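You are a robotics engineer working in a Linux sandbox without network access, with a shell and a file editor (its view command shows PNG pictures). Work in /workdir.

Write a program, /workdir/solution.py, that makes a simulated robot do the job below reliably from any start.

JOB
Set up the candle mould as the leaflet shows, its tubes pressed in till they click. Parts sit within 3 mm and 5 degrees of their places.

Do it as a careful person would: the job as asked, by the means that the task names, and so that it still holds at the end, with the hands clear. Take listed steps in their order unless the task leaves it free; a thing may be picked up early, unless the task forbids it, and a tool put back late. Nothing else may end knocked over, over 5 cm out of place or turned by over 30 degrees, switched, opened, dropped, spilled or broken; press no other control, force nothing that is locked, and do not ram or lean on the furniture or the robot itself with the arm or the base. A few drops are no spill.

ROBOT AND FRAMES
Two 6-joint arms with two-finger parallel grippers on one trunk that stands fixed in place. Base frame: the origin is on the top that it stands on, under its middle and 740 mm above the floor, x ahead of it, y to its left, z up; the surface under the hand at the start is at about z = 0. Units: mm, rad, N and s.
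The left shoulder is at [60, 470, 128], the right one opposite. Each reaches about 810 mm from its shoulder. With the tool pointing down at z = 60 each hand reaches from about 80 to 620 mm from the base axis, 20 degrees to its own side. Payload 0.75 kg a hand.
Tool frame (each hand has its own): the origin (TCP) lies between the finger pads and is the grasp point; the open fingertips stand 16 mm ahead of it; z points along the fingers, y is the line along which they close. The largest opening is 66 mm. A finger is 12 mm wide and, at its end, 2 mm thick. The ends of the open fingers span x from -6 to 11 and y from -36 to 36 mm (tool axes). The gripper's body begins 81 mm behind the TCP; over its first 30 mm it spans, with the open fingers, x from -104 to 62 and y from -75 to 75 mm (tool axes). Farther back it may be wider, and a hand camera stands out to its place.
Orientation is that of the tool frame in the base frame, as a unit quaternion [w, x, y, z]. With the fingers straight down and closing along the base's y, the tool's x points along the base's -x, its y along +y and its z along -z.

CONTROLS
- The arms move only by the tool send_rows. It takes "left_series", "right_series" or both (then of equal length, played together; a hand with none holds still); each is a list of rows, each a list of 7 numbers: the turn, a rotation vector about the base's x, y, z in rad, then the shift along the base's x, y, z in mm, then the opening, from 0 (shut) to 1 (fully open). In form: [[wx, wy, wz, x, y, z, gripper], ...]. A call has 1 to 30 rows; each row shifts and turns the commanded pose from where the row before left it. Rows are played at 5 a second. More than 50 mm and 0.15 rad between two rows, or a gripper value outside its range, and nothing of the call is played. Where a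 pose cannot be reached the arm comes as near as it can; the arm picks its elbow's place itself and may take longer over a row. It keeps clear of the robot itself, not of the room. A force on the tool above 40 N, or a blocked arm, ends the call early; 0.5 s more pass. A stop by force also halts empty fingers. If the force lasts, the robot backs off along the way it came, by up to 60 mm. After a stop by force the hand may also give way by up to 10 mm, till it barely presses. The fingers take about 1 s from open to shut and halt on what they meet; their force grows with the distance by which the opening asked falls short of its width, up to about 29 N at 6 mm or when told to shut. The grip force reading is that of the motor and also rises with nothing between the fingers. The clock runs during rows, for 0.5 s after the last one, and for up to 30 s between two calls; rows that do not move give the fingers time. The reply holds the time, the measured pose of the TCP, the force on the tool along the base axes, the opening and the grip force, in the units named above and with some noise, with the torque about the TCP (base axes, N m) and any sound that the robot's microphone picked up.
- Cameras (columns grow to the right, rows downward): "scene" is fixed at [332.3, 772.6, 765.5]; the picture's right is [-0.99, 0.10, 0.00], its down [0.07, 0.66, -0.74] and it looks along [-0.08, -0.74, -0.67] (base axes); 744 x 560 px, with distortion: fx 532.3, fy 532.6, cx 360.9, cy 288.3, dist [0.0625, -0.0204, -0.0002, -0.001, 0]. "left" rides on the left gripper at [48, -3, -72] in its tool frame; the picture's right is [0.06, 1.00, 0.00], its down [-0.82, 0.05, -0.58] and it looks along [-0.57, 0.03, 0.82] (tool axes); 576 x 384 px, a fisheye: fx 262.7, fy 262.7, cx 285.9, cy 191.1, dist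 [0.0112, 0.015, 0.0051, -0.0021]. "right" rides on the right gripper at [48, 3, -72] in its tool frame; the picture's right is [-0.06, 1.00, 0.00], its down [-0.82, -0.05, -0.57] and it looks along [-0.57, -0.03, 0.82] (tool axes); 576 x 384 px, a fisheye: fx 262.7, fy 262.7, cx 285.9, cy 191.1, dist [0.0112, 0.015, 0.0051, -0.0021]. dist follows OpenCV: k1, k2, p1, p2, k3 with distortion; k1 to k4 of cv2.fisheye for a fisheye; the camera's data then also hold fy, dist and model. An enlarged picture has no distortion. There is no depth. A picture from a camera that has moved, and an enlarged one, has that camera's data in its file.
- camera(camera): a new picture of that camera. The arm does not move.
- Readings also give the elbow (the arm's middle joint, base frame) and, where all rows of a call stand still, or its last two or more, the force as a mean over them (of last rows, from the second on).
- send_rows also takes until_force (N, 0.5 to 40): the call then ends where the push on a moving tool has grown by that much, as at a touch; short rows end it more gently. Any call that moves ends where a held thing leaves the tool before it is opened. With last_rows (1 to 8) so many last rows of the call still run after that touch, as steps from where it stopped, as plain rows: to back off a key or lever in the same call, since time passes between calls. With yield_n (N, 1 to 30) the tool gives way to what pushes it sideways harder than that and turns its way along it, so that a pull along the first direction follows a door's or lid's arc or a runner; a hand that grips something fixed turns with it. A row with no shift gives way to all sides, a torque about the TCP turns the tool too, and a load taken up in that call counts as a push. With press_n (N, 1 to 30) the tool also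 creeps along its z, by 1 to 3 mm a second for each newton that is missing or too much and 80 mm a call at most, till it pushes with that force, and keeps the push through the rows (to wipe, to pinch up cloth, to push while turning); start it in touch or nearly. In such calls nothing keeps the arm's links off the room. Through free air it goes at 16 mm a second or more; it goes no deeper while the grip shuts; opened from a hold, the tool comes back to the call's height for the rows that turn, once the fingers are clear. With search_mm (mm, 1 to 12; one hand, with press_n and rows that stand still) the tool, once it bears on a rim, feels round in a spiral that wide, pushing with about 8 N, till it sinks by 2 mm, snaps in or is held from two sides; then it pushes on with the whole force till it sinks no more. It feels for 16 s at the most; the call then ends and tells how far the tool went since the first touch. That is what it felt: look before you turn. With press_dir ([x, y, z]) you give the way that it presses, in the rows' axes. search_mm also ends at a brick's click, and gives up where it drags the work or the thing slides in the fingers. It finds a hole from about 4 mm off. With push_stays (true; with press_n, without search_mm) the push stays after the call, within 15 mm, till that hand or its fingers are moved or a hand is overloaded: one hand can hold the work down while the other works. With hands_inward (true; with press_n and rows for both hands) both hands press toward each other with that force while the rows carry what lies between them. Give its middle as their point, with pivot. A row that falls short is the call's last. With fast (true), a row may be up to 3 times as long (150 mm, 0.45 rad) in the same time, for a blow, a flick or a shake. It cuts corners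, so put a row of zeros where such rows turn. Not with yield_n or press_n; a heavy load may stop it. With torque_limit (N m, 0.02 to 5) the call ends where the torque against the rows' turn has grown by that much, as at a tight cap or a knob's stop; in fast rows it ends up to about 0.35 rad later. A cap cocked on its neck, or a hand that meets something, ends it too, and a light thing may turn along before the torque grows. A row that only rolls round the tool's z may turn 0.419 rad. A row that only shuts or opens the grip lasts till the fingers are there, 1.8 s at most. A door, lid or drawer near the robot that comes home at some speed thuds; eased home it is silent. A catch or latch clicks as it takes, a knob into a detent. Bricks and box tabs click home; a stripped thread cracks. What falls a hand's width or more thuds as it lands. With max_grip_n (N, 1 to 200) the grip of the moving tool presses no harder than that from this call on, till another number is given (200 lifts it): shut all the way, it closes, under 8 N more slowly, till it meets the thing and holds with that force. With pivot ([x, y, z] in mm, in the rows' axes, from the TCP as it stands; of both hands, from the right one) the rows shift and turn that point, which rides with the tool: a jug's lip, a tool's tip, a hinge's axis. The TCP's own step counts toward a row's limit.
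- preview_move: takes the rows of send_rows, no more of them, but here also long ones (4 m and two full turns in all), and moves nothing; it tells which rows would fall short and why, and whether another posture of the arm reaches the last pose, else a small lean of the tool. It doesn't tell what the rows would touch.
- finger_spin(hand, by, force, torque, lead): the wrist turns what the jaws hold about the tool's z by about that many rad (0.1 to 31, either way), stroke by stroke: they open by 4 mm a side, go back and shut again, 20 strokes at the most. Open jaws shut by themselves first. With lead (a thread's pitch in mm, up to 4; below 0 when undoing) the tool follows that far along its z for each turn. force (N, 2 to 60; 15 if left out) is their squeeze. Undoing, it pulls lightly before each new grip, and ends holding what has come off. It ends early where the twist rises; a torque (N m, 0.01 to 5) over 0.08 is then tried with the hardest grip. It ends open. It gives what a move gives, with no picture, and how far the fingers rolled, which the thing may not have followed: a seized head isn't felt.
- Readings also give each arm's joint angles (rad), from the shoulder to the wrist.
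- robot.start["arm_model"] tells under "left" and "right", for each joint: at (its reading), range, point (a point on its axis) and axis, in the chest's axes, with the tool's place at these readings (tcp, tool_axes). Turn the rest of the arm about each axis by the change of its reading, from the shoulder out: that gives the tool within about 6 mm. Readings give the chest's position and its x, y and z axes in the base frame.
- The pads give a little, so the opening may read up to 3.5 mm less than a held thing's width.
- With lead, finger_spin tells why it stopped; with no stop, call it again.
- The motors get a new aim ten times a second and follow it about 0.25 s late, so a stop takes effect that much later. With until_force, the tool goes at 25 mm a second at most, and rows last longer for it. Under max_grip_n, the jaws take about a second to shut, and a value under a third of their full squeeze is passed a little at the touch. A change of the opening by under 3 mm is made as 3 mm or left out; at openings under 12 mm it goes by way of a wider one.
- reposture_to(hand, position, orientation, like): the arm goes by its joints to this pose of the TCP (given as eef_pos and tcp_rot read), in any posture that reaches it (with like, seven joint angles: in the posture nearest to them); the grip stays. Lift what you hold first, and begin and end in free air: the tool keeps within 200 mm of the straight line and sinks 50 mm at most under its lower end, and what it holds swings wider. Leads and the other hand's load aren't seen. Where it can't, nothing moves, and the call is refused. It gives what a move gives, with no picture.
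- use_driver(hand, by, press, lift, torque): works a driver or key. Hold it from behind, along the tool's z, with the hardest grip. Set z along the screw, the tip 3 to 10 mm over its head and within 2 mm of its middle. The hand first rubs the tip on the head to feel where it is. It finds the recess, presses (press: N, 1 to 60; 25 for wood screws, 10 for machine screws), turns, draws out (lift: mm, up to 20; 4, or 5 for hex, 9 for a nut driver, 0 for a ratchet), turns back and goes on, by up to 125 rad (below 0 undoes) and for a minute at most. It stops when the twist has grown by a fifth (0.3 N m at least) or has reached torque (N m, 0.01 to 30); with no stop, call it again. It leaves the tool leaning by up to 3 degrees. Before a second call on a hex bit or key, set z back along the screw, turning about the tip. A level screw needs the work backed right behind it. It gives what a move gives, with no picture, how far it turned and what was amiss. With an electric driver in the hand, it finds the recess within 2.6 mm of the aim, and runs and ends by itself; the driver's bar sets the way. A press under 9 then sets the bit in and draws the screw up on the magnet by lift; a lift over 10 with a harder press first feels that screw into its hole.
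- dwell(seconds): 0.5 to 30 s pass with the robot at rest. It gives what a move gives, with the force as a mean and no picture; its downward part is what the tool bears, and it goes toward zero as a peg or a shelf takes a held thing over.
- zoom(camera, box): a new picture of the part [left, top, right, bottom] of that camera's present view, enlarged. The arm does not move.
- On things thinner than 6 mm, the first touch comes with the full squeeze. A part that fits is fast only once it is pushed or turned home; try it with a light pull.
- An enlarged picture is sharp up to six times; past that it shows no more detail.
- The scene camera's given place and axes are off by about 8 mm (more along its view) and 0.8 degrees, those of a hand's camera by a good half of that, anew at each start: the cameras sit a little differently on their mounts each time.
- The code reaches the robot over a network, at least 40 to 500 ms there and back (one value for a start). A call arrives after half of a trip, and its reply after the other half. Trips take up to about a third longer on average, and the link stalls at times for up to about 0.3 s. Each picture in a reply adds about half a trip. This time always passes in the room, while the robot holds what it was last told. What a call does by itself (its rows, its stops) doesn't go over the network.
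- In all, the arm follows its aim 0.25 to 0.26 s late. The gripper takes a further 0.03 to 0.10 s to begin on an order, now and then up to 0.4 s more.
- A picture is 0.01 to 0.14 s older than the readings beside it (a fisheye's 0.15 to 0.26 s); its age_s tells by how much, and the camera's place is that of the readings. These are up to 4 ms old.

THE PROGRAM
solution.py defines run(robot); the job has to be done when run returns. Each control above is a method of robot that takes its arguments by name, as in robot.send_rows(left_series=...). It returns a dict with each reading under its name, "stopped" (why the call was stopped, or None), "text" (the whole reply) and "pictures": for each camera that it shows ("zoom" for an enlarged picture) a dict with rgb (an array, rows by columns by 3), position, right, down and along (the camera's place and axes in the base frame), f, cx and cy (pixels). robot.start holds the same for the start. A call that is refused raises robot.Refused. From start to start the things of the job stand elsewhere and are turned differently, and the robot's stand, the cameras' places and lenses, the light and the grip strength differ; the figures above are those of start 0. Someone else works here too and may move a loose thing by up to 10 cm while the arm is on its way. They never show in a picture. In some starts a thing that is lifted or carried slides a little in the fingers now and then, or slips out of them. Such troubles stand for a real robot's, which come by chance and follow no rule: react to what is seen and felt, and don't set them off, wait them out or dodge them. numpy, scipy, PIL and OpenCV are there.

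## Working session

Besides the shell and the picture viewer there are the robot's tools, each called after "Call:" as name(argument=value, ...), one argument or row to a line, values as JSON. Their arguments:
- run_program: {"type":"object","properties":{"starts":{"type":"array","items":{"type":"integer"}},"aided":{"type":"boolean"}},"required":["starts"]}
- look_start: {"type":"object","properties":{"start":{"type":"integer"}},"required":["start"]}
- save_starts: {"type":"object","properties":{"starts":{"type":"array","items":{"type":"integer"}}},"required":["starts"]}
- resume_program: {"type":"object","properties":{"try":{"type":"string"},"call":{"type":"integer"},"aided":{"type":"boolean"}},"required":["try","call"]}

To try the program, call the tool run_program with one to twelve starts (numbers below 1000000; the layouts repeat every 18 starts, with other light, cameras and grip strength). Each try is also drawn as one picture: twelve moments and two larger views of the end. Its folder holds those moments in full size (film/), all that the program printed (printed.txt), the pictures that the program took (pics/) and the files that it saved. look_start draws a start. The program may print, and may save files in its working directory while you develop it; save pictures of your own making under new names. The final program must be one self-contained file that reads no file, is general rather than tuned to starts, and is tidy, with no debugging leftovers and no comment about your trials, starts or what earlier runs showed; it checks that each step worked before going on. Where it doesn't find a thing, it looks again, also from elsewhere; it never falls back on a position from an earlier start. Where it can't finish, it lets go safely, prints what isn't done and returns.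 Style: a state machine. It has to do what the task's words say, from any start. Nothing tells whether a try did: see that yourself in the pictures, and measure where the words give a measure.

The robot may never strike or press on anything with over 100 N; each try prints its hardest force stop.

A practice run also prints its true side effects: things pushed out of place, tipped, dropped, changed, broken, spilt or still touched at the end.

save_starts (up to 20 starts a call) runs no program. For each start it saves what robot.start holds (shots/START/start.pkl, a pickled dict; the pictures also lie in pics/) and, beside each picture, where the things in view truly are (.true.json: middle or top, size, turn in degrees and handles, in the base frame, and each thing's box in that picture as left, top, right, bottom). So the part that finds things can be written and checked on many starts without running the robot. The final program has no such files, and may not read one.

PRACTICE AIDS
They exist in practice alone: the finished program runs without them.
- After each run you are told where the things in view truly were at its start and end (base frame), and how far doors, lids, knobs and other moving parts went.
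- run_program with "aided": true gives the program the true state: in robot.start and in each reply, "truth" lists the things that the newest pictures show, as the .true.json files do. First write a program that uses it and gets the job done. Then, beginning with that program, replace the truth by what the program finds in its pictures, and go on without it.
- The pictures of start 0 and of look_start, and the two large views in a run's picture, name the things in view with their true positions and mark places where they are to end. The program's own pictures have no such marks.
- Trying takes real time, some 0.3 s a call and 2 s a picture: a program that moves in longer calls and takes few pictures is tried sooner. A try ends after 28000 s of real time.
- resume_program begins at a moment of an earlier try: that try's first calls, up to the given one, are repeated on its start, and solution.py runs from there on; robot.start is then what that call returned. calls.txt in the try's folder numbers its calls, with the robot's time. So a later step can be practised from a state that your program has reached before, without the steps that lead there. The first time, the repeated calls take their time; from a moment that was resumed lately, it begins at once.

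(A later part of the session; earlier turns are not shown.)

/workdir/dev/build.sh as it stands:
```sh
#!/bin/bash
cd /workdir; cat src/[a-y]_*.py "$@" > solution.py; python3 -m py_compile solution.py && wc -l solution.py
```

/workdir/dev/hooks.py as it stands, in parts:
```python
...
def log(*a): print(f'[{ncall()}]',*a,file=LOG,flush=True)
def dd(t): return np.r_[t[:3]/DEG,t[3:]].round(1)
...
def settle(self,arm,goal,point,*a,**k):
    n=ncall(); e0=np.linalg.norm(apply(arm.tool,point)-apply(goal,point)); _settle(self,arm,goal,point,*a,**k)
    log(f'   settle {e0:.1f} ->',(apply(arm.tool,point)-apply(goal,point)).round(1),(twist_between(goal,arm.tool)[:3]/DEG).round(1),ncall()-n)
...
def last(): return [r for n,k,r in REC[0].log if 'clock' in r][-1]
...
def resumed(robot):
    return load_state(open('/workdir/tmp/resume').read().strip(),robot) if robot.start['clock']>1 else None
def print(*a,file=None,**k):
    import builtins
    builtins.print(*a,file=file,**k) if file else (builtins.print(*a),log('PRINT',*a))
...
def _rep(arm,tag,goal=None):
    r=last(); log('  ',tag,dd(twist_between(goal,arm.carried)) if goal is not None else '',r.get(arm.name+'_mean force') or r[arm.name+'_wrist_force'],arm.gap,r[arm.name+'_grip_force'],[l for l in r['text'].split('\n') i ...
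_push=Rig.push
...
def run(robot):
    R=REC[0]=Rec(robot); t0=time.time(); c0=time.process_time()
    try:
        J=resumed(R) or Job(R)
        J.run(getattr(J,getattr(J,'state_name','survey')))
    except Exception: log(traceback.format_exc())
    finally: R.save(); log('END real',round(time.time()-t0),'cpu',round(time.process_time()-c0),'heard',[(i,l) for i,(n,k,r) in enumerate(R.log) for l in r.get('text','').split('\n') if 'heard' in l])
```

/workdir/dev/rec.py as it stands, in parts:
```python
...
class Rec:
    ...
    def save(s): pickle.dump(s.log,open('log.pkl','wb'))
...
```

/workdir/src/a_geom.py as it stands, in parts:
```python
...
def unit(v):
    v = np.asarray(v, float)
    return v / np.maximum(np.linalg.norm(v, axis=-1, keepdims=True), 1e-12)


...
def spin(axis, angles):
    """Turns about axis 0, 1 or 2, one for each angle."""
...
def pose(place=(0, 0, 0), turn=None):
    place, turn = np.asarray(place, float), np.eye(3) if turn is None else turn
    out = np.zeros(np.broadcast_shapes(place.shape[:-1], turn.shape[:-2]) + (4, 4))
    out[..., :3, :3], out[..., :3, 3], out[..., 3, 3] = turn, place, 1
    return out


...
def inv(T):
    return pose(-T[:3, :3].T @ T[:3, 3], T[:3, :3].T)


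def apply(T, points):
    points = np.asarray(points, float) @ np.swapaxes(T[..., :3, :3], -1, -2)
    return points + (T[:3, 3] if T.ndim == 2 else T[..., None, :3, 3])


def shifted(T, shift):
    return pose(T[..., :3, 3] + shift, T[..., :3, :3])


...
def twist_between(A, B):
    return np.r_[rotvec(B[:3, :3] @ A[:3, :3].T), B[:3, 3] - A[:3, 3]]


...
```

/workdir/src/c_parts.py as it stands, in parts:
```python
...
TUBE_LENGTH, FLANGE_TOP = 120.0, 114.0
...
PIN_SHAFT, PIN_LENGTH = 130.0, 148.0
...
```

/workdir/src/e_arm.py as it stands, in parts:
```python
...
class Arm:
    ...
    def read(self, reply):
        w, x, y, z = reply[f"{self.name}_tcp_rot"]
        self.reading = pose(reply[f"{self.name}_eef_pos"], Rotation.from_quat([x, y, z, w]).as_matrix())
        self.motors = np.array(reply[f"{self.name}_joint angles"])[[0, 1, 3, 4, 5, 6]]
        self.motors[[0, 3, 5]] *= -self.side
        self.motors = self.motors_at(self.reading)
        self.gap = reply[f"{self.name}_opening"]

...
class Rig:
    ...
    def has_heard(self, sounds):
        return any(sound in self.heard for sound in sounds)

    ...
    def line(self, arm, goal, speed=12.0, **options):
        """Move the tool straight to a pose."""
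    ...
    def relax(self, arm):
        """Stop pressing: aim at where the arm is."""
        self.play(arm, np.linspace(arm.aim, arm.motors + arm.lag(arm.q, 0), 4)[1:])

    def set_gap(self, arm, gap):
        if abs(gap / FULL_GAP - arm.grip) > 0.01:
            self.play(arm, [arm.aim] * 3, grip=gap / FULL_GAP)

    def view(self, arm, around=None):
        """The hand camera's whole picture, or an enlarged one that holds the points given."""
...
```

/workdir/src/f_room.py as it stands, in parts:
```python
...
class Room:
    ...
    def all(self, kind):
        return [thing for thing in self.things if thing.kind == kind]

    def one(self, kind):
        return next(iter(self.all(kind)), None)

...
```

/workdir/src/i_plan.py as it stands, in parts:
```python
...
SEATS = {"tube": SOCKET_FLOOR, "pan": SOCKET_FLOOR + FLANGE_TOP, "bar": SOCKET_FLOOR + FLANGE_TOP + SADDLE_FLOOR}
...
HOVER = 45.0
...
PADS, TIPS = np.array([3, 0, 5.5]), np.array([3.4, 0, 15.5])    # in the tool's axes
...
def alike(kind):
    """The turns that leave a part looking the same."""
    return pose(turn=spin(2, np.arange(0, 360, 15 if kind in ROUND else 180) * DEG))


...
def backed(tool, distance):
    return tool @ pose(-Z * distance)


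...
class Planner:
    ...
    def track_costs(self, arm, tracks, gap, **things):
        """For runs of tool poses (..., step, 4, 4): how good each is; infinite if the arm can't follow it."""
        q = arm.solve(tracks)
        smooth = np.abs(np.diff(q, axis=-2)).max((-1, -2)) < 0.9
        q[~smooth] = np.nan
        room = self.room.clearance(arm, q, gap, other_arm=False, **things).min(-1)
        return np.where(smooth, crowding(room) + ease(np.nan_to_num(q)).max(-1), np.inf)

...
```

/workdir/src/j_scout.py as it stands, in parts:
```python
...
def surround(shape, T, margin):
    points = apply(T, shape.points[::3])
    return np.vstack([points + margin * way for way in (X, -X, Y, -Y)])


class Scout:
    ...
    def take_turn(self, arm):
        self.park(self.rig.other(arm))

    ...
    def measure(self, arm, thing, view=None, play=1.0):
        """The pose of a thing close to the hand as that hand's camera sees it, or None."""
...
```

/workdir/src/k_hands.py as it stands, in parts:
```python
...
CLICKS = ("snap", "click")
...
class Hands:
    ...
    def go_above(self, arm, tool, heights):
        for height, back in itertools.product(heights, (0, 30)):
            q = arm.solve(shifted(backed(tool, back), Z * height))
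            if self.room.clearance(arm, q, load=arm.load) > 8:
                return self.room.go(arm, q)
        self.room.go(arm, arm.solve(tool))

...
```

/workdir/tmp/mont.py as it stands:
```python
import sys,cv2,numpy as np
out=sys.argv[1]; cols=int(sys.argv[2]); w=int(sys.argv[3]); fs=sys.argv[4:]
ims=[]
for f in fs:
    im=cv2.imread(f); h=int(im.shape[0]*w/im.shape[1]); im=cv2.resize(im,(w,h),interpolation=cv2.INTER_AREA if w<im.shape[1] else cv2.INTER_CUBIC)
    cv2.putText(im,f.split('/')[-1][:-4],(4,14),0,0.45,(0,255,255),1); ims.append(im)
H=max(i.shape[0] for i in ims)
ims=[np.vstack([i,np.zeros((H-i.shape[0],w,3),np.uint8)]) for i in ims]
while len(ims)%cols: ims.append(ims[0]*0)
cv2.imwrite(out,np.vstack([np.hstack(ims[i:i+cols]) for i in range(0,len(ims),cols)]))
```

```bash
cd /workdir/runs; sed -n '/^\[23[0-9]\]/,/^\[330\]/p' 015_start47/out.txt | cut -c1-170 | head -100
```

```text
[232]    settle 3.1 -> [0.7 0.2 0.2] [ 0.  -0.2 -0.2] 3
[233]    settle 1.4 -> [-0.6  1.3 -0.1] [0.1 0.1 0.2] 0
[235] >> carry 563s 
[236]    fit58 measure_held pan 0.93 n524 m0.68 [-0.2  0.2 -0.2 -0.2 -0.1 -0.5]
[238] >> set_in 577s 
[239]    fit59 measure_held pan 0.95 n534 m0.65 [-0.2 -0.   0.1 -0.1 -0.1 -8.1]
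[239]    fit60 measure stand 0.82 n228 m0.55 [ 0.3 -0.5  0.1 -0.8  0.6  3. ]
[242]    settle 1.6 -> [-0.  -0.2 -0.9] [-0.2  0.  -0.2] 1
[243]    fit61 measure_held pan 0.94 n531 m0.70 [-0.  -0.1 -0.   0.  -0.  -0. ]
[243]    fit62 measure stand 0.83 n196 m0.60 [ 0.3 -0.2  0.2 -1.4  0.4  3.1]
[243]    lined [-0.2 -0.  -0.2 -0.   0.   9.9] [2.1, 4.3, -0.9] 53.5 23.5 []
[244]    lowered True [ 0.1 -0.   0.  -0.7  0.8  0.9] [3.1, 6.0, 4.0] 53.5 23.6 []
[244] >> release 587s 
[247]    fit63 measure stand 1.00 n192 m0.76 [ 0.2 -0.1  0.1 -1.6  0.5  3.3]
[247]    fit64 measure pan 0.89 n562 m0.68 [ 0.3 -0.6 -0.2  0.7  0.6  0.3]
[247]    inspect True pan [0. 0. 0. 0. 0. 0.]
[247] >> choose 592s 
[249]    fit65 examine bar 0.96 n278 m0.75 [ 0.   0.   0.3 -1.   1.   3.7]
[249]    fit66 examine bar 0.66 n204 m0.46 [-0.   0.   0.2 -2.5 -1.5 -4.2]
[249]    fit67 examine bar 0.74 n222 m0.48 [-0.   0.   0.3 -2.5 -1.5 -4.6]
[249]    fit68 examine bar 0.96 n236 m0.76 [ 0.   0.   0.3 -0.9  1.1  3. ]
[249] >> take 597s ('right', 'bar', array([ 409., -190.,   14.]), 0.0, np.float64(8.7), np.float64(36.1))
[254]    fit69 measure bar 0.97 n197 m0.74 [ 0.1 -0.1  0.2 -1.2  0.  -0. ]
[256]    fit70 measure bar 0.98 n189 m0.74 [ 0.1  0.   0.  -0.5 -0.  -0.3]
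[260]    settle 4.1 -> [-0.7 -0.7 -1. ] [-0.   0.1  0. ] 4
[261]    settle 0.9 -> [0.4 0.2 0.8] [ 0.1 -0.4 -0. ] 0
[263] >> carry 625s 
[264]    fit71 measure_held bar 0.97 n183 m0.72 [-0.2  0.2 -0.2 -0.  -0.2 -1.8]
[265] >> set_in 630s 
[266]    fit72 measure_held bar 0.96 n183 m0.68 [ 0.4 -0.  -0.1  0.   0.5 -2.9]
[266]    fit73 measure pan 0.88 n235 m0.59 [ 0.6 -0.2  0.  -2.   1.   4.3]
[269]    settle 2.8 -> [ 0.1 -0.2 -0.1] [-0.   0.  -0.1] 1
[270]    fit74 measure_held bar 0.98 n183 m0.69 [-0.  -0.1 -0.   0.1 -0.1 -0.1]
[270]    fit75 measure pan 0.79 n222 m0.54 [ 0.3 -0.1 -0.1 -1.   0.8 -1.4]
[271]    settle 1.0 -> [-0.5  0.   0.8] [0.2 0.1 0.2] 0
[272]    fit76 measure_held bar 0.97 n183 m0.70 [-0.  -0.1  0.   0.  -0.  -0. ]
[272]    fit77 measure pan 0.81 n221 m0.56 [ 0.2 -0.2 -0.1 -1.  -5.  -1.5]
[275]    settle 1.6 -> [ 0.  -0.3  0.3] [ 0.1 -0.2  0.1] 2
[276]    fit78 measure_held bar 0.96 n183 m0.70 [-0.1 -0.1  0.   0.   0.   0.1]
[276]    fit79 measure pan 0.75 n226 m0.52 [ 0.4  0.1 -0.1 -0.7  0.4 -1.3]
[280]    settle 1.7 -> [-0.4 -0.5  0.2] [-0.1  0.  -0.1] 3
[281]    fit80 measure_held bar 0.97 n183 m0.71 [ 0.1 -0.1  0.1  0.   0.   0.1]
[281]    fit81 measure pan 0.77 n230 m0.53 [-0.  -0.  -0.3 -0.7 -5.2 -1.2]
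[282]    settle 0.5 -> [-0.  -0.1  0.4] [ 0.2 -0.2 -0. ] 0
[283]    fit82 measure_held bar 0.97 n183 m0.70 [-0. -0. -0.  0.  0. -0.]
[283]    fit83 measure pan 0.77 n213 m0.53 [ 0.  -0.1 -0.2 -0.3  0.4 -1.4]
[287]    settle 1.4 -> [0.8 1.4 0.7] [ 0.1 -0.1  0.1] 3
[287]    lined [ 0.1 -0.1  0.1  0.8  1.4 15.4] [0.6, 0.6, -1.5] 15.4 24.1 ['heard: pop']
[288]    lowered False [ 1.9 -0.9  0.2  0.8  1.9 15. ] [-2.6, -3.1, 8.0] 15.4 23.7 ['heard: snap']
[288] PRINT set_in: the bar does not go in
[288] >> recover 669s 
[289] >> carry 671s 
[290]    fit84 measure_held bar 0.94 n187 m0.68 [-2.  -0.1  0.   0.1 -0.9 -0.6]
[291] >> set_in 674s 
[292]    fit85 measure_held bar 0.91 n187 m0.68 [-0.1 -0.1 -0.  -0.  -0.  -0.1]
[292]    fit86 measure pan 0.81 n268 m0.54 [-0.8 -0.3 -0.1 -2.1 -0.6  1.2]
[297]    settle 0.9 -> [0.4 1.5 2.2] [ 0.4 -0.1 -0.1] 3
[298]    fit87 measure_held bar 0.97 n187 m0.70 [ 0.1  0.1 -0.  -0.  -0.   0.1]
[298]    fit88 measure pan 0.83 n223 m0.57 [ 0.  -0.1 -0.6 -1.  -5.3 -1.5]
[300]    settle 1.4 -> [ 0.1  0.3 -0.1] [-0.1 -0.   0.1] 1
[301]    fit89 measure_held bar 0.94 n187 m0.69 [-0.1 -0.1 -0.   0.   0.  -0.1]
[301]    fit90 measure pan 0.76 n232 m0.52 [-0.3 -0.1 -0.5 -0.8  0.8 -1.1]
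[305]    settle 1.6 -> [-0.1 -0.1 -0.7] [ 0.2 -0.  -0.1] 3
[306]    fit91 measure_held bar 0.95 n185 m0.68 [ 0.3  0.  -0.  -0.   0.3  0.6]
[306]    fit92 measure pan 0.77 n221 m0.52 [ 0.2 -0.2 -0.7 -1.2  0.1 -1.4]
[306]    lined [ 0.5  0.   0.   0.4  1.  14.9] [1.1, 0.3, -0.1] 15.4 23.9 []
[307]    lowered False [ 1.3 -0.4  0.3  0.3  2.5  9.8] [-0.5, 1.3, 7.0] 15.4 23.4 ['heard: pop, pop']
[307] PRINT set_in: the bar does not go in
[307] >> recover 702s 
[308] >> carry 704s 
[309]    fit93 measure_held bar 0.96 n185 m0.69 [ 1.9  0.  -0.1 -0.   0.2 -0.4]
[310] >> set_in 707s 
[311]    fit94 measure_held bar 0.95 n183 m0.69 [ 0.3 -0.  -0.   0.   0.3 -1.1]
[311]    fit95 measure pan 0.92 n213 m0.61 [-0.4 -0.2  0.2 -0.2 -3.4 -1.2]
[313]    settle 0.5 -> [-0.2 -0.3  0.3] [ 0.1 -0.1 -0. ] 0
[314]    fit96 measure_held bar 0.96 n183 m0.69 [ 0.1 -0.2 -0.   0.1  0.1  0.2]
[314]    fit97 measure pan 0.87 n248 m0.62 [ 0.4 -0.5 -0.1 -1.4  0.4  4. ]
[315]    settle 0.7 -> [-0.2 -0.5 -0.5] [-0.1  0.   0.1] 0
[316]    fit98 measure_held bar 0.96 n187 m0.70 [-0.3  0.1 -0.  -0.1 -0.5 -0.7]
[316]    fit99 measure pan 0.81 n214 m0.54 [ 0.2 -0.3 -0.2 -0.6 -5.3 -1.7]
[318]    settle 2.3 -> [ 0.1 -0.5 -0. ] [-0.1  0.1  0.1] 1
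[319]    fit100 measure_held bar 0.95 n184 m0.70 [ 0.3 -0.  -0.   0.   0.4  0.6]
[319]    fit101 measure pan 0.86 n246 m0.61 [ 0.4 -0.4 -0.2 -1.7 -0.4  4. ]
[322]    settle 2.0 -> [-0.3 -0.5  0.4] [ 0.  -0.1 -0. ] 2
[323]    fit102 measure_held bar 0.97 n184 m0.70 [-0.  -0.  -0.   0.  -0.  -0.1]
[323]    fit103 measure pan 0.78 n218 m0.54 [-0.1 -0.2 -0.1 -0.3  0.4 -1.6]
[324]    settle 0.4 -> [-0.3 -0.2 -0.1] [0.  0.1 0.1] 0
[325]    fit104 measure_held bar 0.97 n184 m0.70 [ 0.1 -0.   0.   0.   0.1  0.1]
[325]    fit105 measure pan 0.77 n229 m0.51 [-0.3 -0.1 -0.5 -0.7 -5.2 -1.1]
[327]    settle 1.6 -> [ 0.1  0.4 -0.1] [ 0.1  0.  -0.2] 1
[327]    lined [ 0.1  0.  -0.2  0.1  0.4 14.6] [2.6, 6.8, 0.3] 15.4 24.6 []
[328]    lowered False [ 1.3 -0.6 -0.   0.   1.2 10.1] [-2.2, -1.4, 6.0] 15.4 24.0 []
[328] PRINT set_in: the bar does not go in
[328] >> recover 737s 
[329] >> carry 739s 
[330]    fit106 measure_held bar 0.92 n197 m0.67 [-4.3  0.   0.   0.  -1.5 -0.5]
```

```bash
cd /workdir; python3 tmp/mont.py tmp/m1.png 2 760 runs/015_start47/fits/{73,75,77,97}.jpg; python3 - <<'E'
import cv2
for n in (73,75,77,97): print(cv2.imread(f'/workdir/runs/015_start47/fits/{n}.jpg').shape)
E
```

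```text
(576, 576, 3)
(576, 576, 3)
(576, 576, 3)
(576, 576, 3)
```

View /workdir/tmp/m1.png

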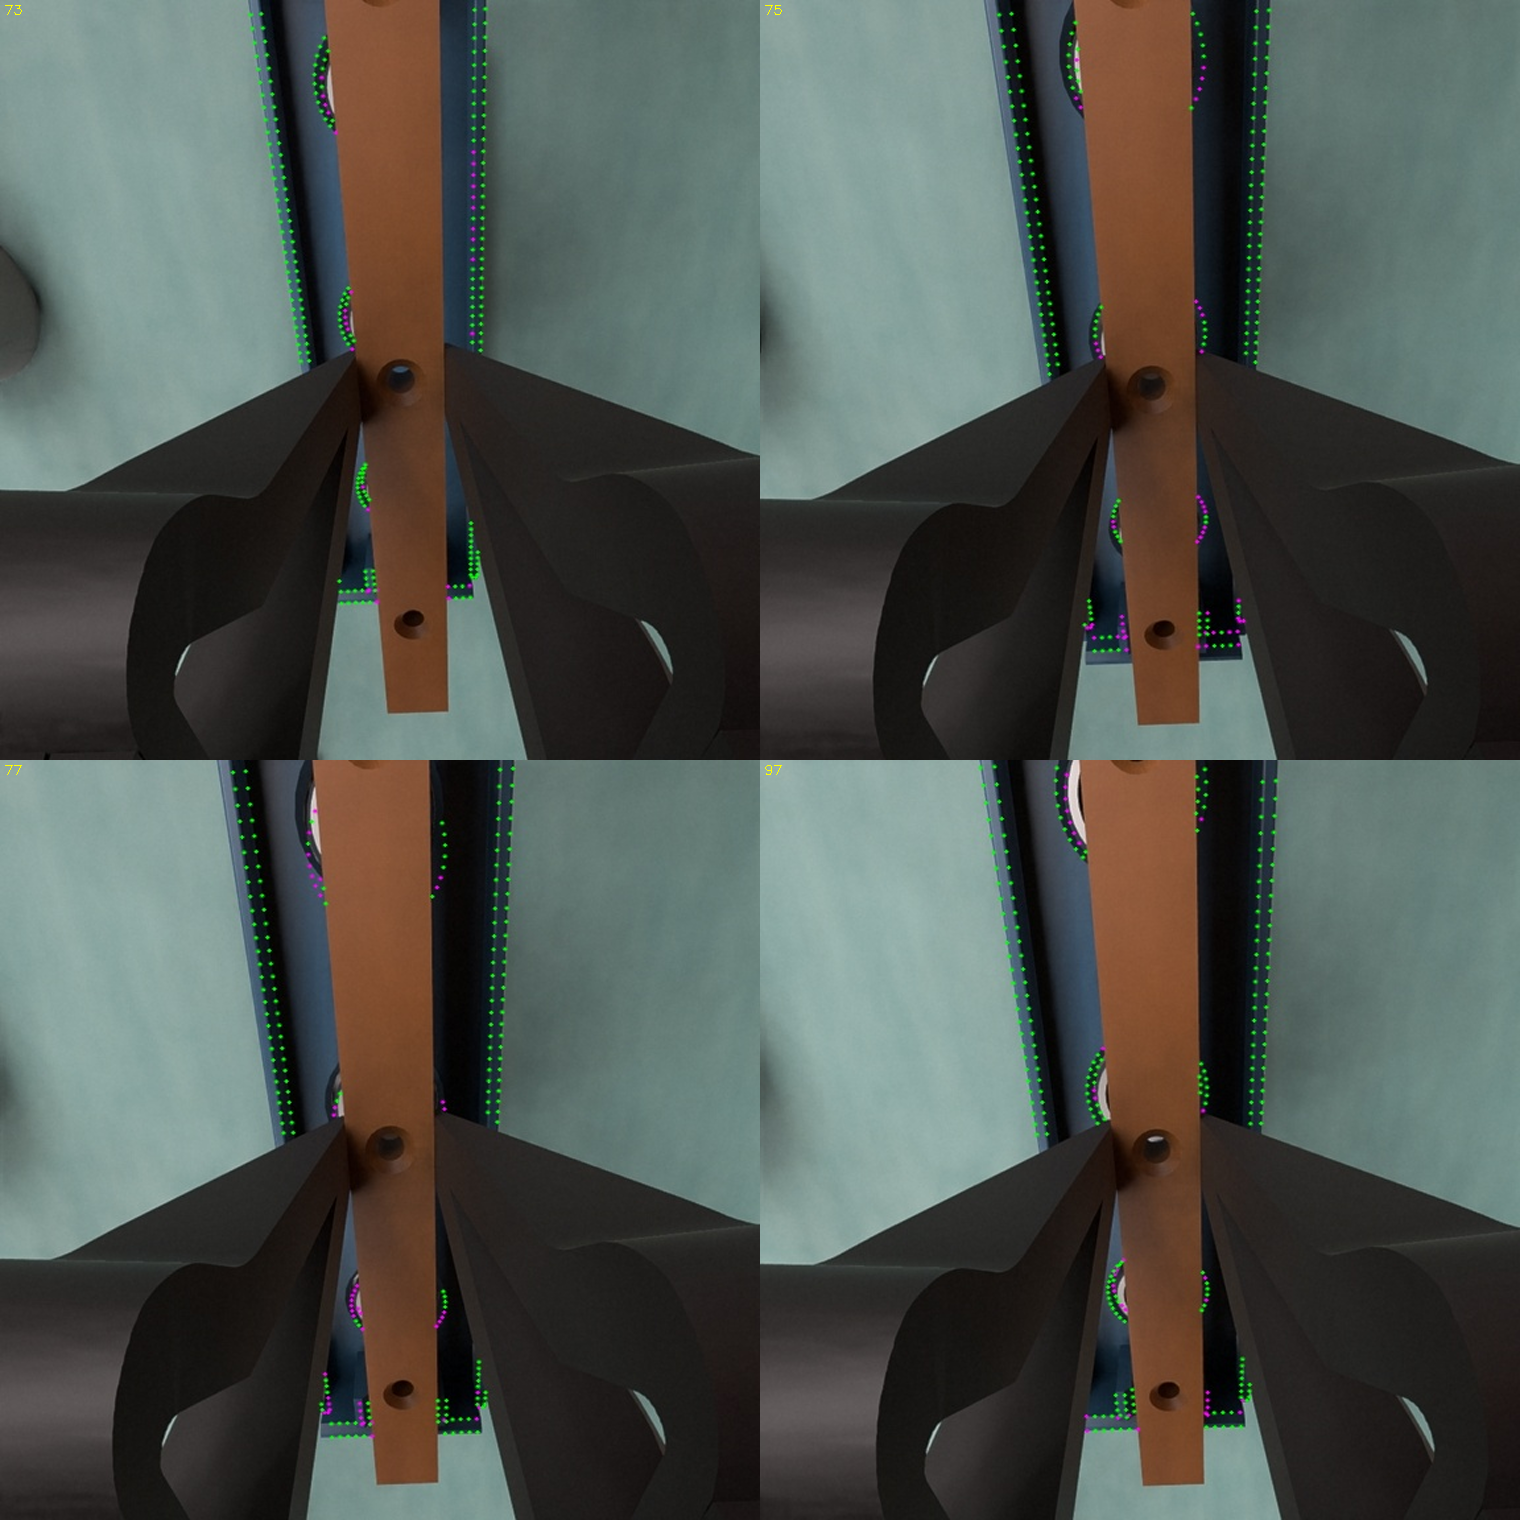

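View /workdir/runs/015_start47/film.png

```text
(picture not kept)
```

```bash
cd /workdir; cat dev/x3.py; sed -n 1,200p dev/dv.py | head -120; cat tmp/s5.py
```

```text
def run(robot):
    R=REC[0]=Rec(robot)
    try:
        J=resumed(R); rig=J.rig
        for a in rig.arms: a.read(robot.start)
        arm=J.plan.arm; arm.guess_aim(arm.motors+arm.lag(arm.q,0))
        bar=J.room.one('bar'); c=bar.middle
        rig.view(arm,np.array([c+d for d in (X*15,-X*15,Y*15,-Y*15)]))
        o=rig.other(arm)
        for eye in ((c+(-170,-60,60)),):
            q=J.room.viewpoints(o,eye,c,60); log(len(q))
            q=q[np.argmin(np.abs(q-o.q).sum(1))]; J.room.go(o,q,60)
            rig.view(o,np.array([c+d for d in (X*25,-X*25,Y*25,-Y*25,Z*25,-Z*25)]))
            rig.view(o,np.array([c+d for d in (X*25,-X*25,Y*100,-Y*100,Z*140,-Z*25)]))
    except Exception: log(traceback.format_exc())
    finally: R.save()
import sys,pickle,glob,time; sys.path.insert(0,'/workdir/dev')
for f in sorted(glob.glob('/workdir/src/[a-y]_*.py')): exec(compile(open(f).read(),f,'exec'))
import kin0
np.set_printoptions(precision=2,suppress=True,linewidth=160)
def draw(view,items,scale=1.0,others=()):
    im=cv2.resize(view.rgb[:,:,::-1],None,fx=scale,fy=scale,interpolation=cv2.INTER_CUBIC).copy()
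    for i,(sh,T) in enumerate(items):
        o=Outline(view,sh,T,[x for j,x in enumerate(items) if j!=i]+list(others))
        if not len(o.pixels): continue
        w,g=view.edges_across(o.pixels,o.normals,4); hit=((np.abs(w)<1.5)&(g>0.3)).any(1)
        for p,h in zip(o.pixels,hit):
            p=(p+0.5)*scale-0.5
            cv2.circle(im,(int(p[0]*8+.5),int(p[1]*8+.5)),8,(0,255,0) if h else (255,0,255),-1,cv2.LINE_AA,3)
    return im
def mont(ims,cols,w,out='/workdir/tmp/m1.png',labels=None):
    o=[]
    for i,im in enumerate(ims):
        im=cv2.resize(im,(w,int(im.shape[0]*w/im.shape[1])),interpolation=cv2.INTER_AREA if w<im.shape[1] else cv2.INTER_CUBIC)
        if labels: cv2.putText(im,str(labels[i]),(4,14),0,0.45,(0,255,255),1)
        o.append(im)
    H=max(i.shape[0] for i in o); o=[np.vstack([i,np.zeros((H-i.shape[0],w,3),np.uint8)]) for i in o]
    while len(o)%cols: o.append(o[0]*0)
    cv2.imwrite(out,np.vstack([np.hstack(o[i:i+cols]) for i in range(0,len(o),cols)]))
def shots(run):
    out=[]; last=None
    for i,(n,k,d) in enumerate(pickle.load(open(f'/workdir/runs/{run}/log.pkl','rb'))):
        if 'left_eef_pos' in d: last=d
        if n in('zoom','camera'): out.append(dict(i=i,kind=n,cam=k['camera'],pic=list(d['pictures'].values())[0],read=last,args=k))
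    return out
def readT(r,h): return pose(r[h+'_eef_pos'],kin0.q2R(r[h+'_tcp_rot']))
from scipy.spatial import cKDTree
def fit_geom(fn,g,free,items,ways_fn,blurs=(6,4,3,2,1.5,1.1,1,1),verbose=True):
    "items: list of [view,T,others]; g: dict"
    g=dict(g)
    for blur in blurs:
        sh=fn(g); H=np.eye(len(free))*0.3; b=np.zeros(len(free)); keep=[]
        pert=[fn({**g,k:g[k]+1e-4}) for k in free]
        for it in items:
            v,T,oth=it; o=Outline(v,sh,T,oth)
            if len(o.pixels)<12: continue
            eye=apply(inv(T),v.eye); P=apply(T,sh.outline(eye)[0]); idx=cKDTree(P).query(o.points)[1]
            Jg=[]
            for p in pert:
                Q=apply(T,p.outline(eye)[0])
                Jg.append(((v.project(Q[idx])-o.pixels)*o.normals).sum(1)/1e-4 if len(Q)==len(P) else np.zeros(len(idx)))
            Jg=np.array(Jg).T; ways=ways_fn(v,T); Jp=o.across@ways.T
            wh,we=v.edges_across(o.pixels,o.normals,int(2.5*blur+3)); be=we*np.exp(-wh**2/(2*blur**2)); shr=be/(be.sum(1,keepdims=True)+.12)
            w=shr.sum(1); r=(shr*wh).sum(1)
            A=np.linalg.inv(Jp.T@(Jp*w[:,None])+np.eye(len(ways))); Bm=Jp.T@(Jg*w[:,None]); c=Jp.T@r
            H+=Jg.T@(Jg*w[:,None])-Bm.T@A@Bm; b+=Jg.T@r-Bm.T@A@c; keep.append((it,A,Bm,c,ways))
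        d=np.linalg.solve(H,b)
        for k,x in zip(free,d): g[k]+=x
        for it,A,Bm,c,ways in keep: it[1]=twisted(it[1],(A@(c-Bm@d))@ways)
    if verbose: print({k:round(float(x),2) for k,x in g.items()})
    return g
def camways(v,T,a=3,s=8): return np.vstack([turns(T,v.eye,X*a*DEG,Y*a*DEG,Z*a*DEG),slides(X*s,Y*s,Z*s)])
from rec import *
import cam0
def log_views(run):
    "rig and hand views of a logged run"
    L=load_log(run)
    class F: start=L[0][2]
    rig=Rig(F); out=[]
    for i,(n,k,r) in enumerate(L):
        if 'left_eef_pos' in r:
            for a in rig.arms: a.read(r)
        if n in('camera','zoom') and k['camera']!='scene':
            class G:
                camera=zoom=staticmethod(lambda **k: r)
            rig.robot=G; a=rig.arms[k['camera']=='right']
            v=rig.view(a,None if n=='camera' else np.zeros((2,3))); v.i=i; v.kind=n; out.append(v)
    return rig,out
WANT={'leaflet':1,'pin block':1,'pin':3,'tube block':1,'pan':1,'bar':1,'tube':3}
def calibrated(run,fresh=False):
    import os
    rig,V=log_views(run); room=Room(rig)
    F=[v for v in V if v.kind=='camera']; Zs=[v for v in V if v.kind=='zoom']
    cf=rundir(run)+'/cal2.pkl'
    if os.path.exists(cf) and not fresh:
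        d=pickle.load(open(cf,'rb')); room.things=[Thing(k,T) for k,T in d[2]]; room.table=d[3]
        for a,(o,m) in zip(rig.arms,d[:2]): a.offset,a.mount=o,m
    else:
        cal=Calibration(rig.arms); t=[time.time()]
        for a in rig.arms:
            v=[z for z in Zs if z.arm is a][0]; Zs.remove(v); cal.see_fingers(v)
        base=cal.base=Thing('base',Chart([place_view(F[0])]).matches('base',1)[0][1]); room.things.append(base)
        for v in Zs: cal.see_base(place_view(v))
        t.append(time.time())
        c=Chart([place_view(v) for v in F]); room.table=c.table_outline(); find_things(c,room,{k:n for k,n in WANT.items() if k!='tube'}); t.append(time.time())
        cal.see_landmarks(F,room); t.append(time.time())
        find_things(Chart([place_view(v) for v in F]),room,{'tube':3}); t.append(time.time()); print(np.diff(t).round(1),len(cal.bearings),end=' ')
        pickle.dump([(a.offset,a.mount) for a in rig.arms]+[[(t.kind,t.T) for t in room.things],room.table],open(cf,'wb'))
    return rig,[place_view(v) for v in F],room
NAMES={'mould tube':'tube','pouring pan':'pan','wick bar':'bar','wick pin':'pin'}
def true_things(s):
    out=[]
    for t in cam0.truth(s%18):
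        k=NAMES.get(t['name'],t['name']); x,y,z=t['centre']; a=t['yaw']*DEG
        if k=='tube': T=flat_pose(x,y,0) if t['tilt']<45 else flat_pose(x,y,a-np.pi/2)@pose((-60,0,12.95),rot(Y*88.23*DEG))
        elif k=='pin': T=flat_pose(x,y,0,5.5)
        else: T=flat_pose(x,y,a)
        if not any(o.kind==k and np.linalg.norm(o.T[:3,3]-T[:3,3])<3 for o in out): out.append(Thing(k,T))
    return out
def load_fit(run,n,L=None):
    d=pickle.load(open(f'{rundir(run)}/fits/{n}.pkl','rb')); L=L or load_log(run)
    pic=[p for nn,k,r in L[:d['call']+1] for p in r['pictures'].values()][-1]
    v=View(pic,d['cam']); v.tool=d['tool']; v.gap=d['gap']; v.fingers=(finger_shape(v.gap),v.tool)
    d['others']=[(v.fingers[0] if k=='fingers' else SHAPES[k],T) for k,T in d['others']]; d['view']=v; d['shape']=SHAPES.get(d['kind'])
    return d
exec(open('/workdir/dev/dv.py').read())
run=sys.argv[1]; L=load_log(run)
for n in map(int,sys.argv[2:]):
    p=load_fit(run,n,L); f=fit_shape([(p['view'],p['others'])],p['shape'],p['T0'],p['ways']); t=twist_between(p['T0'],f.T)
    print(n,p['who'],p['kind'],f'{f.score:.2f} n{f.count} m{f.merit:.2f} ev{f.evidence:.0f}',np.r_[t[:3]/DEG,t[3:]].round(1))
```

```bash
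cd /workdir; sed -i "s#open('/workdir/tmp/resume').read().strip()#open('/workdir/tmp/resume_'+os.getcwd().split('start')[-1]).read().strip()#" dev/hooks.py
sed -i "s#'cpu',round(time.process_time()-c0)#'cpu',round(time.process_time()-c0),'MB',__import__('resource').getrusage(0).ru_maxrss//1024#" dev/hooks.py
ls runs/015_start36/state_* | tr '\n' ' '; 
cat > dev/x4.py <<'E'
def over(J,arm,tube):
    rig=J.rig
    at=tube.T@pose(Z*TUBE_LENGTH)@alike('tube')@pose(turn=spin(1,np.pi))@pose(-PADS)
    tr=np.stack([backed(at,60),backed(at,30),at],-3)
    best=None
    for a in rig.arms:
        c=J.planner.track_costs(a,tr,0,handled=tube); log(a.name,c.round(1))
        if a is arm: best=at[c.argmin()]
    grasp=inv(tube.T)@best
    J.scout.take_turn(arm); rig.set_gap(arm,0)
    J.hands.go_above(arm,backed(best,HOVER),(40,20,0))
    rig.line(arm,backed(best,30),10)
    seen=J.scout.measure(arm,tube,None,2); log('seen',None if seen is None else dd(twist_between(tube.T,seen)))
    tool=shifted(best,apply(seen,Z*120)-apply(tube.T,Z*120))
    rig.settle(arm,backed(tool,16),TIPS,1.0,Z)
    return tool
def rep(arm,tool,tag):
    r=last(); log('  ',tag,dd(twist_between(tool,arm.tool)),r.get(arm.name+'_mean force') or r[arm.name+'_wrist_force'],[l for l in r['text'].split('\n') if 'heard' in l])
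def run(robot):
    R=REC[0]=Rec(robot)
    try:
        J=resumed(R); rig=J.rig
        for a in rig.arms: a.read(robot.start); a.holding=None
        S=os.getcwd().split('start')[-1]
        if S=='36':
            arm=rig.arms[0]; tube=[t for t in J.room.all('tube') if t.upright][0]
            tool=over(J,arm,tube); rig.line(arm,tool,4,free=False); rep(arm,tool,'in')
            rig.view(arm,surround(tube.shape,tube.T,10))
            for f in (8,14,20,26,32,38,44):
                _push(rig,arm,tool,-Z*f,apply(tool,PADS)); rep(arm,tool,f'push {f}')
                if rig.has_heard(CLICKS): break
            rig.relax(arm); rep(arm,tool,'relax'); rig.line(arm,backed(arm.tool,30),6,free=False); rep(arm,tool,'out')
        else:
            tube=[t for t in J.room.all('tube') if t.slot==0][0]; arm=rig.arms[0]
            tool=over(J,arm,tube); rig.line(arm,backed(tool,2),4,free=False); rep(arm,tool,'in')
            t0=backed(tool,2); d=unit(np.cross(Z,J.room.one('base').T[:3,0]))
            for way in (d,-d):
              for s in (3,5,7,9,12,15,9,5,0):
                rig.line(arm,shifted(t0,way*s),3,free=False); rep(arm,tool,f'side {s}')
            for f in (8,14,20,26,32):
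                _push(rig,arm,tool,-Z*f,apply(tool,PADS)); rep(arm,tool,f'push {f}')
            rig.relax(arm); rep(arm,tool,'relax'); rig.line(arm,backed(arm.tool,30),6,free=False); rep(arm,tool,'out')
    except Exception: log(traceback.format_exc())
    finally: R.save()
E
dev/build.sh dev/hooks.py dev/x4.py; echo /workdir/runs/015_start36/state_91.pkl > tmp/resume_36;  echo /workdir/runs/015_start37/state_159.pkl > tmp/resume_37
```

```text
runs/015_start36/state_108.pkl runs/015_start36/state_110.pkl runs/015_start36/state_118.pkl runs/015_start36/state_127.pkl runs/015_start36/state_130.pkl runs/015_start36/state_151.pkl runs/015_start36/state_154.pkl runs/015_start36/state_158.pkl runs/015_start36/state_160.pkl runs/015_start36/state_177.pkl runs/015_start36/state_180.pkl runs/015_start36/state_184.pkl runs/015_start36/state_186.pkl runs/015_start36/state_203.pkl runs/015_start36/state_206.pkl runs/015_start36/state_221.pkl runs/015_start36/state_224.pkl runs/015_start36/state_239.pkl runs/015_start36/state_42.pkl runs/015_start36/state_51.pkl runs/015_start36/state_64.pkl runs/015_start36/state_67.pkl runs/015_start36/state_82.pkl runs/015_start36/state_91.pkl 2124 solution.py
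```

Call:
resume_program(
  try="015_start36",
  call=91,
)

```text
start 36: the program ran to its end; ended at 249 s after 16 calls; force stops 0; side effects: none; picture: runs/016_start36/film.png
truly, at the start (base frame, mm): pouring pan middle [304.0, 391.0, 13.0], turned 9.0 degrees; wick bar middle [25.0, 196.0, 9.0], turned 128.0 degrees; wick pin middle [11.0, -237.0, 79.0], turned 95.0 degrees; wick pin middle [6.0, -178.0, 79.0], turned 95.0 degrees; wick pin middle [2.0, -118.0, 79.0], turned 95.0 degrees; mould tube middle [311.0, -255.0, 14.0], turned -22.0 degrees; mould tube middle [211.0, -273.0, 14.0], turned -178.0 degrees; mould tube middle [255.0, 132.0, 14.0], turned -169.0 degrees; tube block middle [299.0, -165.0, 11.0], turned 71.0 degrees; pin block middle [7.0, -178.0, 25.0], turned 94.0 degrees
truly, at the end (base frame, mm): pouring pan middle [304.0, 391.0, 13.0], turned 9.0 degrees; wick bar middle [25.0, 196.0, 9.0], turned 128.0 degrees; wick pin middle [11.0, -237.0, 79.0], turned 95.0 degrees; wick pin middle [6.0, -178.0, 79.0], turned 95.0 degrees; mould tube middle [190.0, -10.0, 80.0], turned -168.0 degrees; mould tube middle [211.0, -273.0, 14.0], turned -178.0 degrees; mould tube middle [255.0, 132.0, 14.0], turned -169.0 degrees; tube block middle [299.0, -165.0, 11.0], turned 71.0 degrees; pin block middle [7.0, -178.0, 25.0], turned 94.0 degrees; leaflet middle [-187.0, 31.0, 133.0], turned 92.0 degrees
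```

Call:
resume_program(
  try="015_start37",
  call=159,
)

```text
start 37: the program ran to its end; ended at 400 s after 33 calls; force stops 0; side effects: none; picture: runs/017_start37/film.png
truly, at the start (base frame, mm): pouring pan middle [328.0, 230.0, 13.0], turned -2.0 degrees; wick bar middle [145.0, 138.0, 9.0], turned 15.0 degrees; wick pin middle [99.0, -309.0, 79.0], turned 90.0 degrees; wick pin middle [99.0, -249.0, 79.0], turned 90.0 degrees; wick pin middle [99.0, -189.0, 79.0], turned 90.0 degrees; mould tube middle [164.0, -308.0, 14.0], turned 7.0 degrees; mould tube middle [267.0, -430.0, 14.0], turned 89.0 degrees; mould tube middle [-34.0, -180.0, 14.0], turned -14.0 degrees; tube block middle [220.0, -270.0, 11.0], turned 90.0 degrees; pin block middle [100.0, -250.0, 25.0], turned 90.0 degrees
truly, at the end (base frame, mm): pouring pan middle [328.0, 230.0, 13.0], turned -2.0 degrees; wick bar middle [145.0, 138.0, 9.0], turned 15.0 degrees; wick pin middle [99.0, -309.0, 79.0], turned 90.0 degrees; wick pin middle [99.0, -249.0, 79.0], turned 90.0 degrees; wick pin middle [99.0, -189.0, 79.0], turned 90.0 degrees; mould tube middle [190.0, 0.0, 80.0], turned -112.0 degrees; mould tube middle [190.0, 60.0, 80.0], turned -104.0 degrees; mould tube middle [190.0, -60.0, 80.0], turned -134.0 degrees; pin block middle [100.0, -250.0, 25.0], turned 90.0 degrees; tube block middle [220.0, -270.0, 11.0], turned 90.0 degrees; leaflet middle [-190.0, 114.0, 133.0], turned 91.0 degrees
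```

```bash
cd /workdir; cut -c1-190 runs/016_start36/out.txt; echo; cut -c1-190 runs/017_start37/out.txt
```

```text
[0] left [inf 3.2 1.3 1.3 1.3 1.3 1.3 1.3 1.3 1.3 1.3 1.3 1.3 1.3 1.3 1.3 1.3 1.3 1.3 1.3 1.3 1.3 1.3 3.6]
[0] right [1.3 1.3 1.3 1.3 1.3 1.3 1.3 1.3 1.3 4.1 inf 2.7 1.3 1.3 1.3 1.3 1.3 1.3 1.3 1.3 1.3 1.3 1.3 1.3]
[6]    fit1 measure tube 0.95 n160 m0.67 [-0.2  0.3 -0.  -0.3 -0.4  2.9]
[6] seen [-0.2  0.3 -0.  -0.3 -0.4  2.9]
[8]    settle 15.7 -> [ 0.6 -0.  -2.1] [-0.   0.2  0.3] 2
[9]    in [ 0.6 -0.3 -0.   0.8  1.1 -1.1] [-0.8, 5.7, -2.6] []
[11]    push 8 [ 0.2 -0.1  0.1  0.8 -0.1 -2.8] [1.08, -5.1, 10.27] []
[12]    push 14 [ 0.1 -0.1  0.1  0.7  0.3 -3. ] [1.32, -6.19, 15.2] []
[13]    push 20 [ 0.2 -0.   0.1  0.4  0.9 -3.1] [1.77, -5.07, 17.73] []
[14]    push 26 [ 0.2 -0.   0.1  0.7  0.9 -4. ] [1.95, -5.05, 19.81] ['heard: snap']
[15]    relax [-0.1 -0.2  0.1  0.9  1.2 -3.8] [-0.4, 0.5, -1.4] []
[16]    out [-0.5 -0.5  0.1  1.3  2.3 27.4] [-0.1, -0.7, 0.5] []

[0] left [1.3 1.3 1.3 1.3 1.3 1.3 1.3 1.3 1.3 1.3 1.3 1.3 1.3 1.3 1.3 1.3 1.3 1.3 1.3 2.4 inf 4.5 1.3 1.3]
[0] right [1.3 1.3 1.3 1.3 1.3 2.8 inf 3.9 1.3 1.3 1.3 1.3 1.3 1.3 1.3 1.3 1.3 1.3 1.3 1.3 1.3 1.3 1.3 1.3]
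[6]    fit1 measure tube 0.97 n181 m0.69 [ 0.3 -0.4 -0.   0.7  0.7  1.3]
[6] seen [ 0.3 -0.4 -0.   0.7  0.7  1.3]
[7]    settle 17.4 -> [-0.6 -0.3  1.4] [ 0.1 -0.1 -0.2] 1
[8]    in [ 0.3  0.1  0.1 -0.   1.4 -2. ] [-0.8, 2.0, -4.0] []
[9]    side 3 [ 0.1 -0.   0.2 -1.1  1.1  0.3] [1.9, -7.7, 1.4] []
[10]    side 5 [-0.3 -0.   0.3 -3.5  0.4  3.8] [1.6, -6.2, 4.2] []
[11]    side 7 [ 0.2 -0.4  0.4 -3.2  1.8  2.4] [1.1, 1.8, -0.7] []
[12]    side 9 [-0.3 -0.   0.1 -8.1 -0.9  1.1] [2.1, -6.6, 0.8] ['heard: pop']
[13]    side 12 [  0.1  -0.4   0.2 -10.    1.5   1.9] [1.3, -1.8, 1.1] []
[14]    side 15 [ -0.2  -0.3   0.3 -12.5  -0.1   1.9] [2.6, -4.7, 4.0] []
[15]    side 9 [-0.  -0.2  0.2 -9.1 -0.2  1.4] [2.0, -6.1, 1.4] []
[16]    side 5 [ 0.2 -0.   0.2 -5.7  1.5  1.1] [1.3, -3.2, 0.2] []
[17]    side 0 [ 0.  -0.1  0.1 -1.2  2.1  1. ] [-0.5, 0.7, -0.8] []
[18]    side 3 [ 0.3  0.1 -0.   1.9  3.4  1.2] [-1.2, 5.4, -3.1] []
[19]    side 5 [0.2 0.1 0.2 4.7 3.2 1.5] [-1.5, 5.7, -1.1] []
[20]    side 7 [ 0.4 -0.1  0.1  6.3  3.1  0.7] [-1.4, 2.4, -1.0] []
[21]    side 9 [ 0.3  0.1 -0.   8.3  2.1  0.9] [1.4, -3.9, 0.1] []
[22]    side 12 [ 0.   0.1 -0.2 11.6  0.5  0.7] [-0.2, 0.4, -1.4] []
[23]    side 15 [-0.2  0.  -0.2 12.6 -0.5  0.8] [1.9, -9.6, 3.1] []
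[24]    side 9 [ 0.1 -0.   0.1  8.5  1.7  0.8] [-0.1, 3.1, -1.0] []
[25]    side 5 [-0.2 -0.1  0.2  5.2 -0.6  1. ] [3.6, -9.3, 3.0] []
[26]    side 0 [ 0.2  0.1  0.2 -0.1  1.6  0.6] [-0.4, 0.7, -0.8] []
[27]    push 8 [ 0.1 -0.1  0.1  0.5  1.9 -1.9] [1.08, -4.25, 8.72] []
[28]    push 14 [ 0.1 -0.1  0.2  0.4  2.2 -2.1] [-0.39, -0.57, 11.05] []
[29]    push 20 [ 0.5 -0.1  0.2 -0.2  2.9 -2.5] [-1.19, 4.77, 11.64] []
[30]    push 26 [ 0.2 -0.1  0.2  0.2  2.1 -3.2] [1.06, -1.82, 16.26] ['heard: snap']
[31]    push 32 [ 0.1 -0.1  0.2  0.3  2.2 -3.2] [2.55, -7.22, 19.74] []
[32]    relax [-0.1 -0.2  0.1  0.2  2.1 -3.3] [3.5, -12.7, 3.7] []
[33]    out [-0.2 -0.3  0.2  0.7  2.5 25.1] [2.9, -8.1, 1.8] []
```

```bash
cd /workdir; ls runs/015_start47/state_4* | tr '\n' ' '
cat > dev/x5.py <<'E'
def rep(arm,tool,tag):
    r=last(); log('  ',tag,dd(twist_between(tool,arm.tool)),r.get(arm.name+'_mean force') or r[arm.name+'_wrist_force'],[l for l in r['text'].split('\n') if 'heard' in l])
def run(robot):
    R=REC[0]=Rec(robot)
    try:
        J=resumed(R); rig=J.rig
        for a in rig.arms: a.read(robot.start); a.holding=None
        arm=rig.arms[0]; bar=J.room.one('bar'); J.scout.take_turn(arm); rig.set_gap(arm,0)
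        for slot in (0,-60,60):
            pin=[p for p in J.room.all('pin') if p.slot==slot]
            top=J.room.one('base').T@pose((slot,0,SEATS['pin']+(PIN_LENGTH if pin else PIN_SHAFT)))
            at=top@alike('bar')@pose(turn=spin(1,np.pi))@pose(-TIPS)
            c=J.planner.track_costs(arm,np.stack([backed(at,60),backed(at,30),backed(at,8)],-3),0); log(c)
            best=at[c.argmin()]
            if slot==0: J.hands.go_above(arm,backed(best,HOVER),(40,20,0))
            rig.line(arm,backed(best,25),10)
            seen=J.scout.measure(arm,bar,None,2); log('seen',None if seen is None else dd(twist_between(bar.T,seen)))
            p=top[:3,3]; tool=shifted(best,apply(seen@inv(bar.T),p)-p)
            rig.line(arm,backed(tool,5),6); rig.settle(arm,backed(tool,5),TIPS,1.0,Z); rig.line(arm,tool,3,free=False); rep(arm,tool,'on')
            t0=arm.tool
            for f in (10,20,27,34):
                _push(rig,arm,t0,-Z*f,apply(t0,TIPS)); rep(arm,t0,f'push {f}')
            rig.line(arm,backed(t0,25),6,free=False); rep(arm,t0,'out')
    except Exception: log(traceback.format_exc())
    finally: R.save()
E
dev/build.sh dev/hooks.py dev/x5.py; echo /workdir/runs/015_start47/state_480.pkl > tmp/resume_47;  echo /workdir/runs/015_start37/state_343.pkl > tmp/resume_37
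```

```text
runs/015_start47/state_412.pkl runs/015_start47/state_414.pkl runs/015_start47/state_42.pkl runs/015_start47/state_443.pkl runs/015_start47/state_446.pkl runs/015_start47/state_460.pkl runs/015_start47/state_462.pkl runs/015_start47/state_477.pkl runs/015_start47/state_480.pkl runs/015_start47/state_494.pkl runs/015_start47/state_497.pkl runs/015_start47/state_498.pkl 2105 solution.py
```

Call:
resume_program(
  try="015_start37",
  call=343,
)

```text
start 37: the program ran to its end; ended at 758 s after 11 calls; force stops 0; side effects: none; picture: runs/018_start37/film.png
truly, at the start (base frame, mm): pouring pan middle [328.0, 230.0, 13.0], turned -2.0 degrees; wick bar middle [145.0, 138.0, 9.0], turned 15.0 degrees; wick pin middle [99.0, -309.0, 79.0], turned 90.0 degrees; wick pin middle [99.0, -249.0, 79.0], turned 90.0 degrees; wick pin middle [99.0, -189.0, 79.0], turned 90.0 degrees; mould tube middle [164.0, -308.0, 14.0], turned 7.0 degrees; mould tube middle [267.0, -430.0, 14.0], turned 89.0 degrees; mould tube middle [-34.0, -180.0, 14.0], turned -14.0 degrees; tube block middle [220.0, -270.0, 11.0], turned 90.0 degrees; pin block middle [100.0, -250.0, 25.0], turned 90.0 degrees
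truly, at the end (base frame, mm): pouring pan middle [190.0, -1.0, 147.0], turned -90.0 degrees; wick bar middle [189.0, -1.0, 158.0], turned -90.0 degrees; wick pin middle [189.0, -61.0, 111.0], turned 5.0 degrees; wick pin middle [189.0, -1.0, 111.0], turned 44.0 degrees; wick pin middle [-65.0, -313.0, 5.0], turned -25.0 degrees; mould tube middle [190.0, 0.0, 80.0], turned -107.0 degrees; mould tube middle [190.0, 60.0, 80.0], turned -104.0 degrees; mould tube middle [190.0, -60.0, 80.0], turned -134.0 degrees; pin block middle [99.0, -252.0, 25.0], turned 89.0 degrees; tube block middle [220.0, -270.0, 11.0], turned 90.0 degrees; leaflet middle [-190.0, 114.0, 133.0], turned 91.0 degrees
```

Call:
resume_program(
  try="015_start47",
  call=480,
)

```text
start 47: the program ran to its end; ended at 1088 s after 14 calls; force stops 0; side effects: none; picture: runs/019_start47/film.png
truly, at the start (base frame, mm): pouring pan middle [272.0, -362.0, 13.0], turned 150.0 degrees; wick bar middle [409.0, -190.0, 9.0], turned 62.0 degrees; wick pin middle [316.0, 352.0, 79.0], turned -79.0 degrees; wick pin middle [328.0, 293.0, 79.0], turned -79.0 degrees; wick pin middle [339.0, 235.0, 79.0], turned -79.0 degrees; mould tube middle [401.0, 8.0, 14.0], turned -105.0 degrees; mould tube middle [223.0, 121.0, 60.0], turned 147.0 degrees; mould tube middle [448.0, 142.0, 14.0], turned 154.0 degrees; pin block middle [326.0, 294.0, 25.0], turned -79.0 degrees; tube block middle [230.0, 270.0, 11.0], turned -90.0 degrees; leaflet middle [662.0, -68.0, 133.0], turned -90.0 degrees
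truly, at the end (base frame, mm): pouring pan middle [259.0, 0.0, 147.0], turned -90.0 degrees; wick bar middle [259.0, 0.0, 158.0], turned -90.0 degrees; wick pin middle [258.0, 0.0, 111.0], turned -47.0 degrees; wick pin middle [258.0, 60.0, 111.0], turned -37.0 degrees; wick pin middle [339.0, 235.0, 79.0], turned -79.0 degrees; mould tube middle [260.0, 0.0, 80.0], turned 16.0 degrees; mould tube middle [260.0, -60.0, 80.0], turned 133.0 degrees; mould tube middle [260.0, 60.0, 80.0], turned -16.0 degrees; tube block middle [230.0, 270.0, 11.0], turned -90.0 degrees; pin block middle [326.0, 294.0, 25.0], turned -79.0 degrees; leaflet middle [662.0, -68.0, 133.0], turned -90.0 degrees
```

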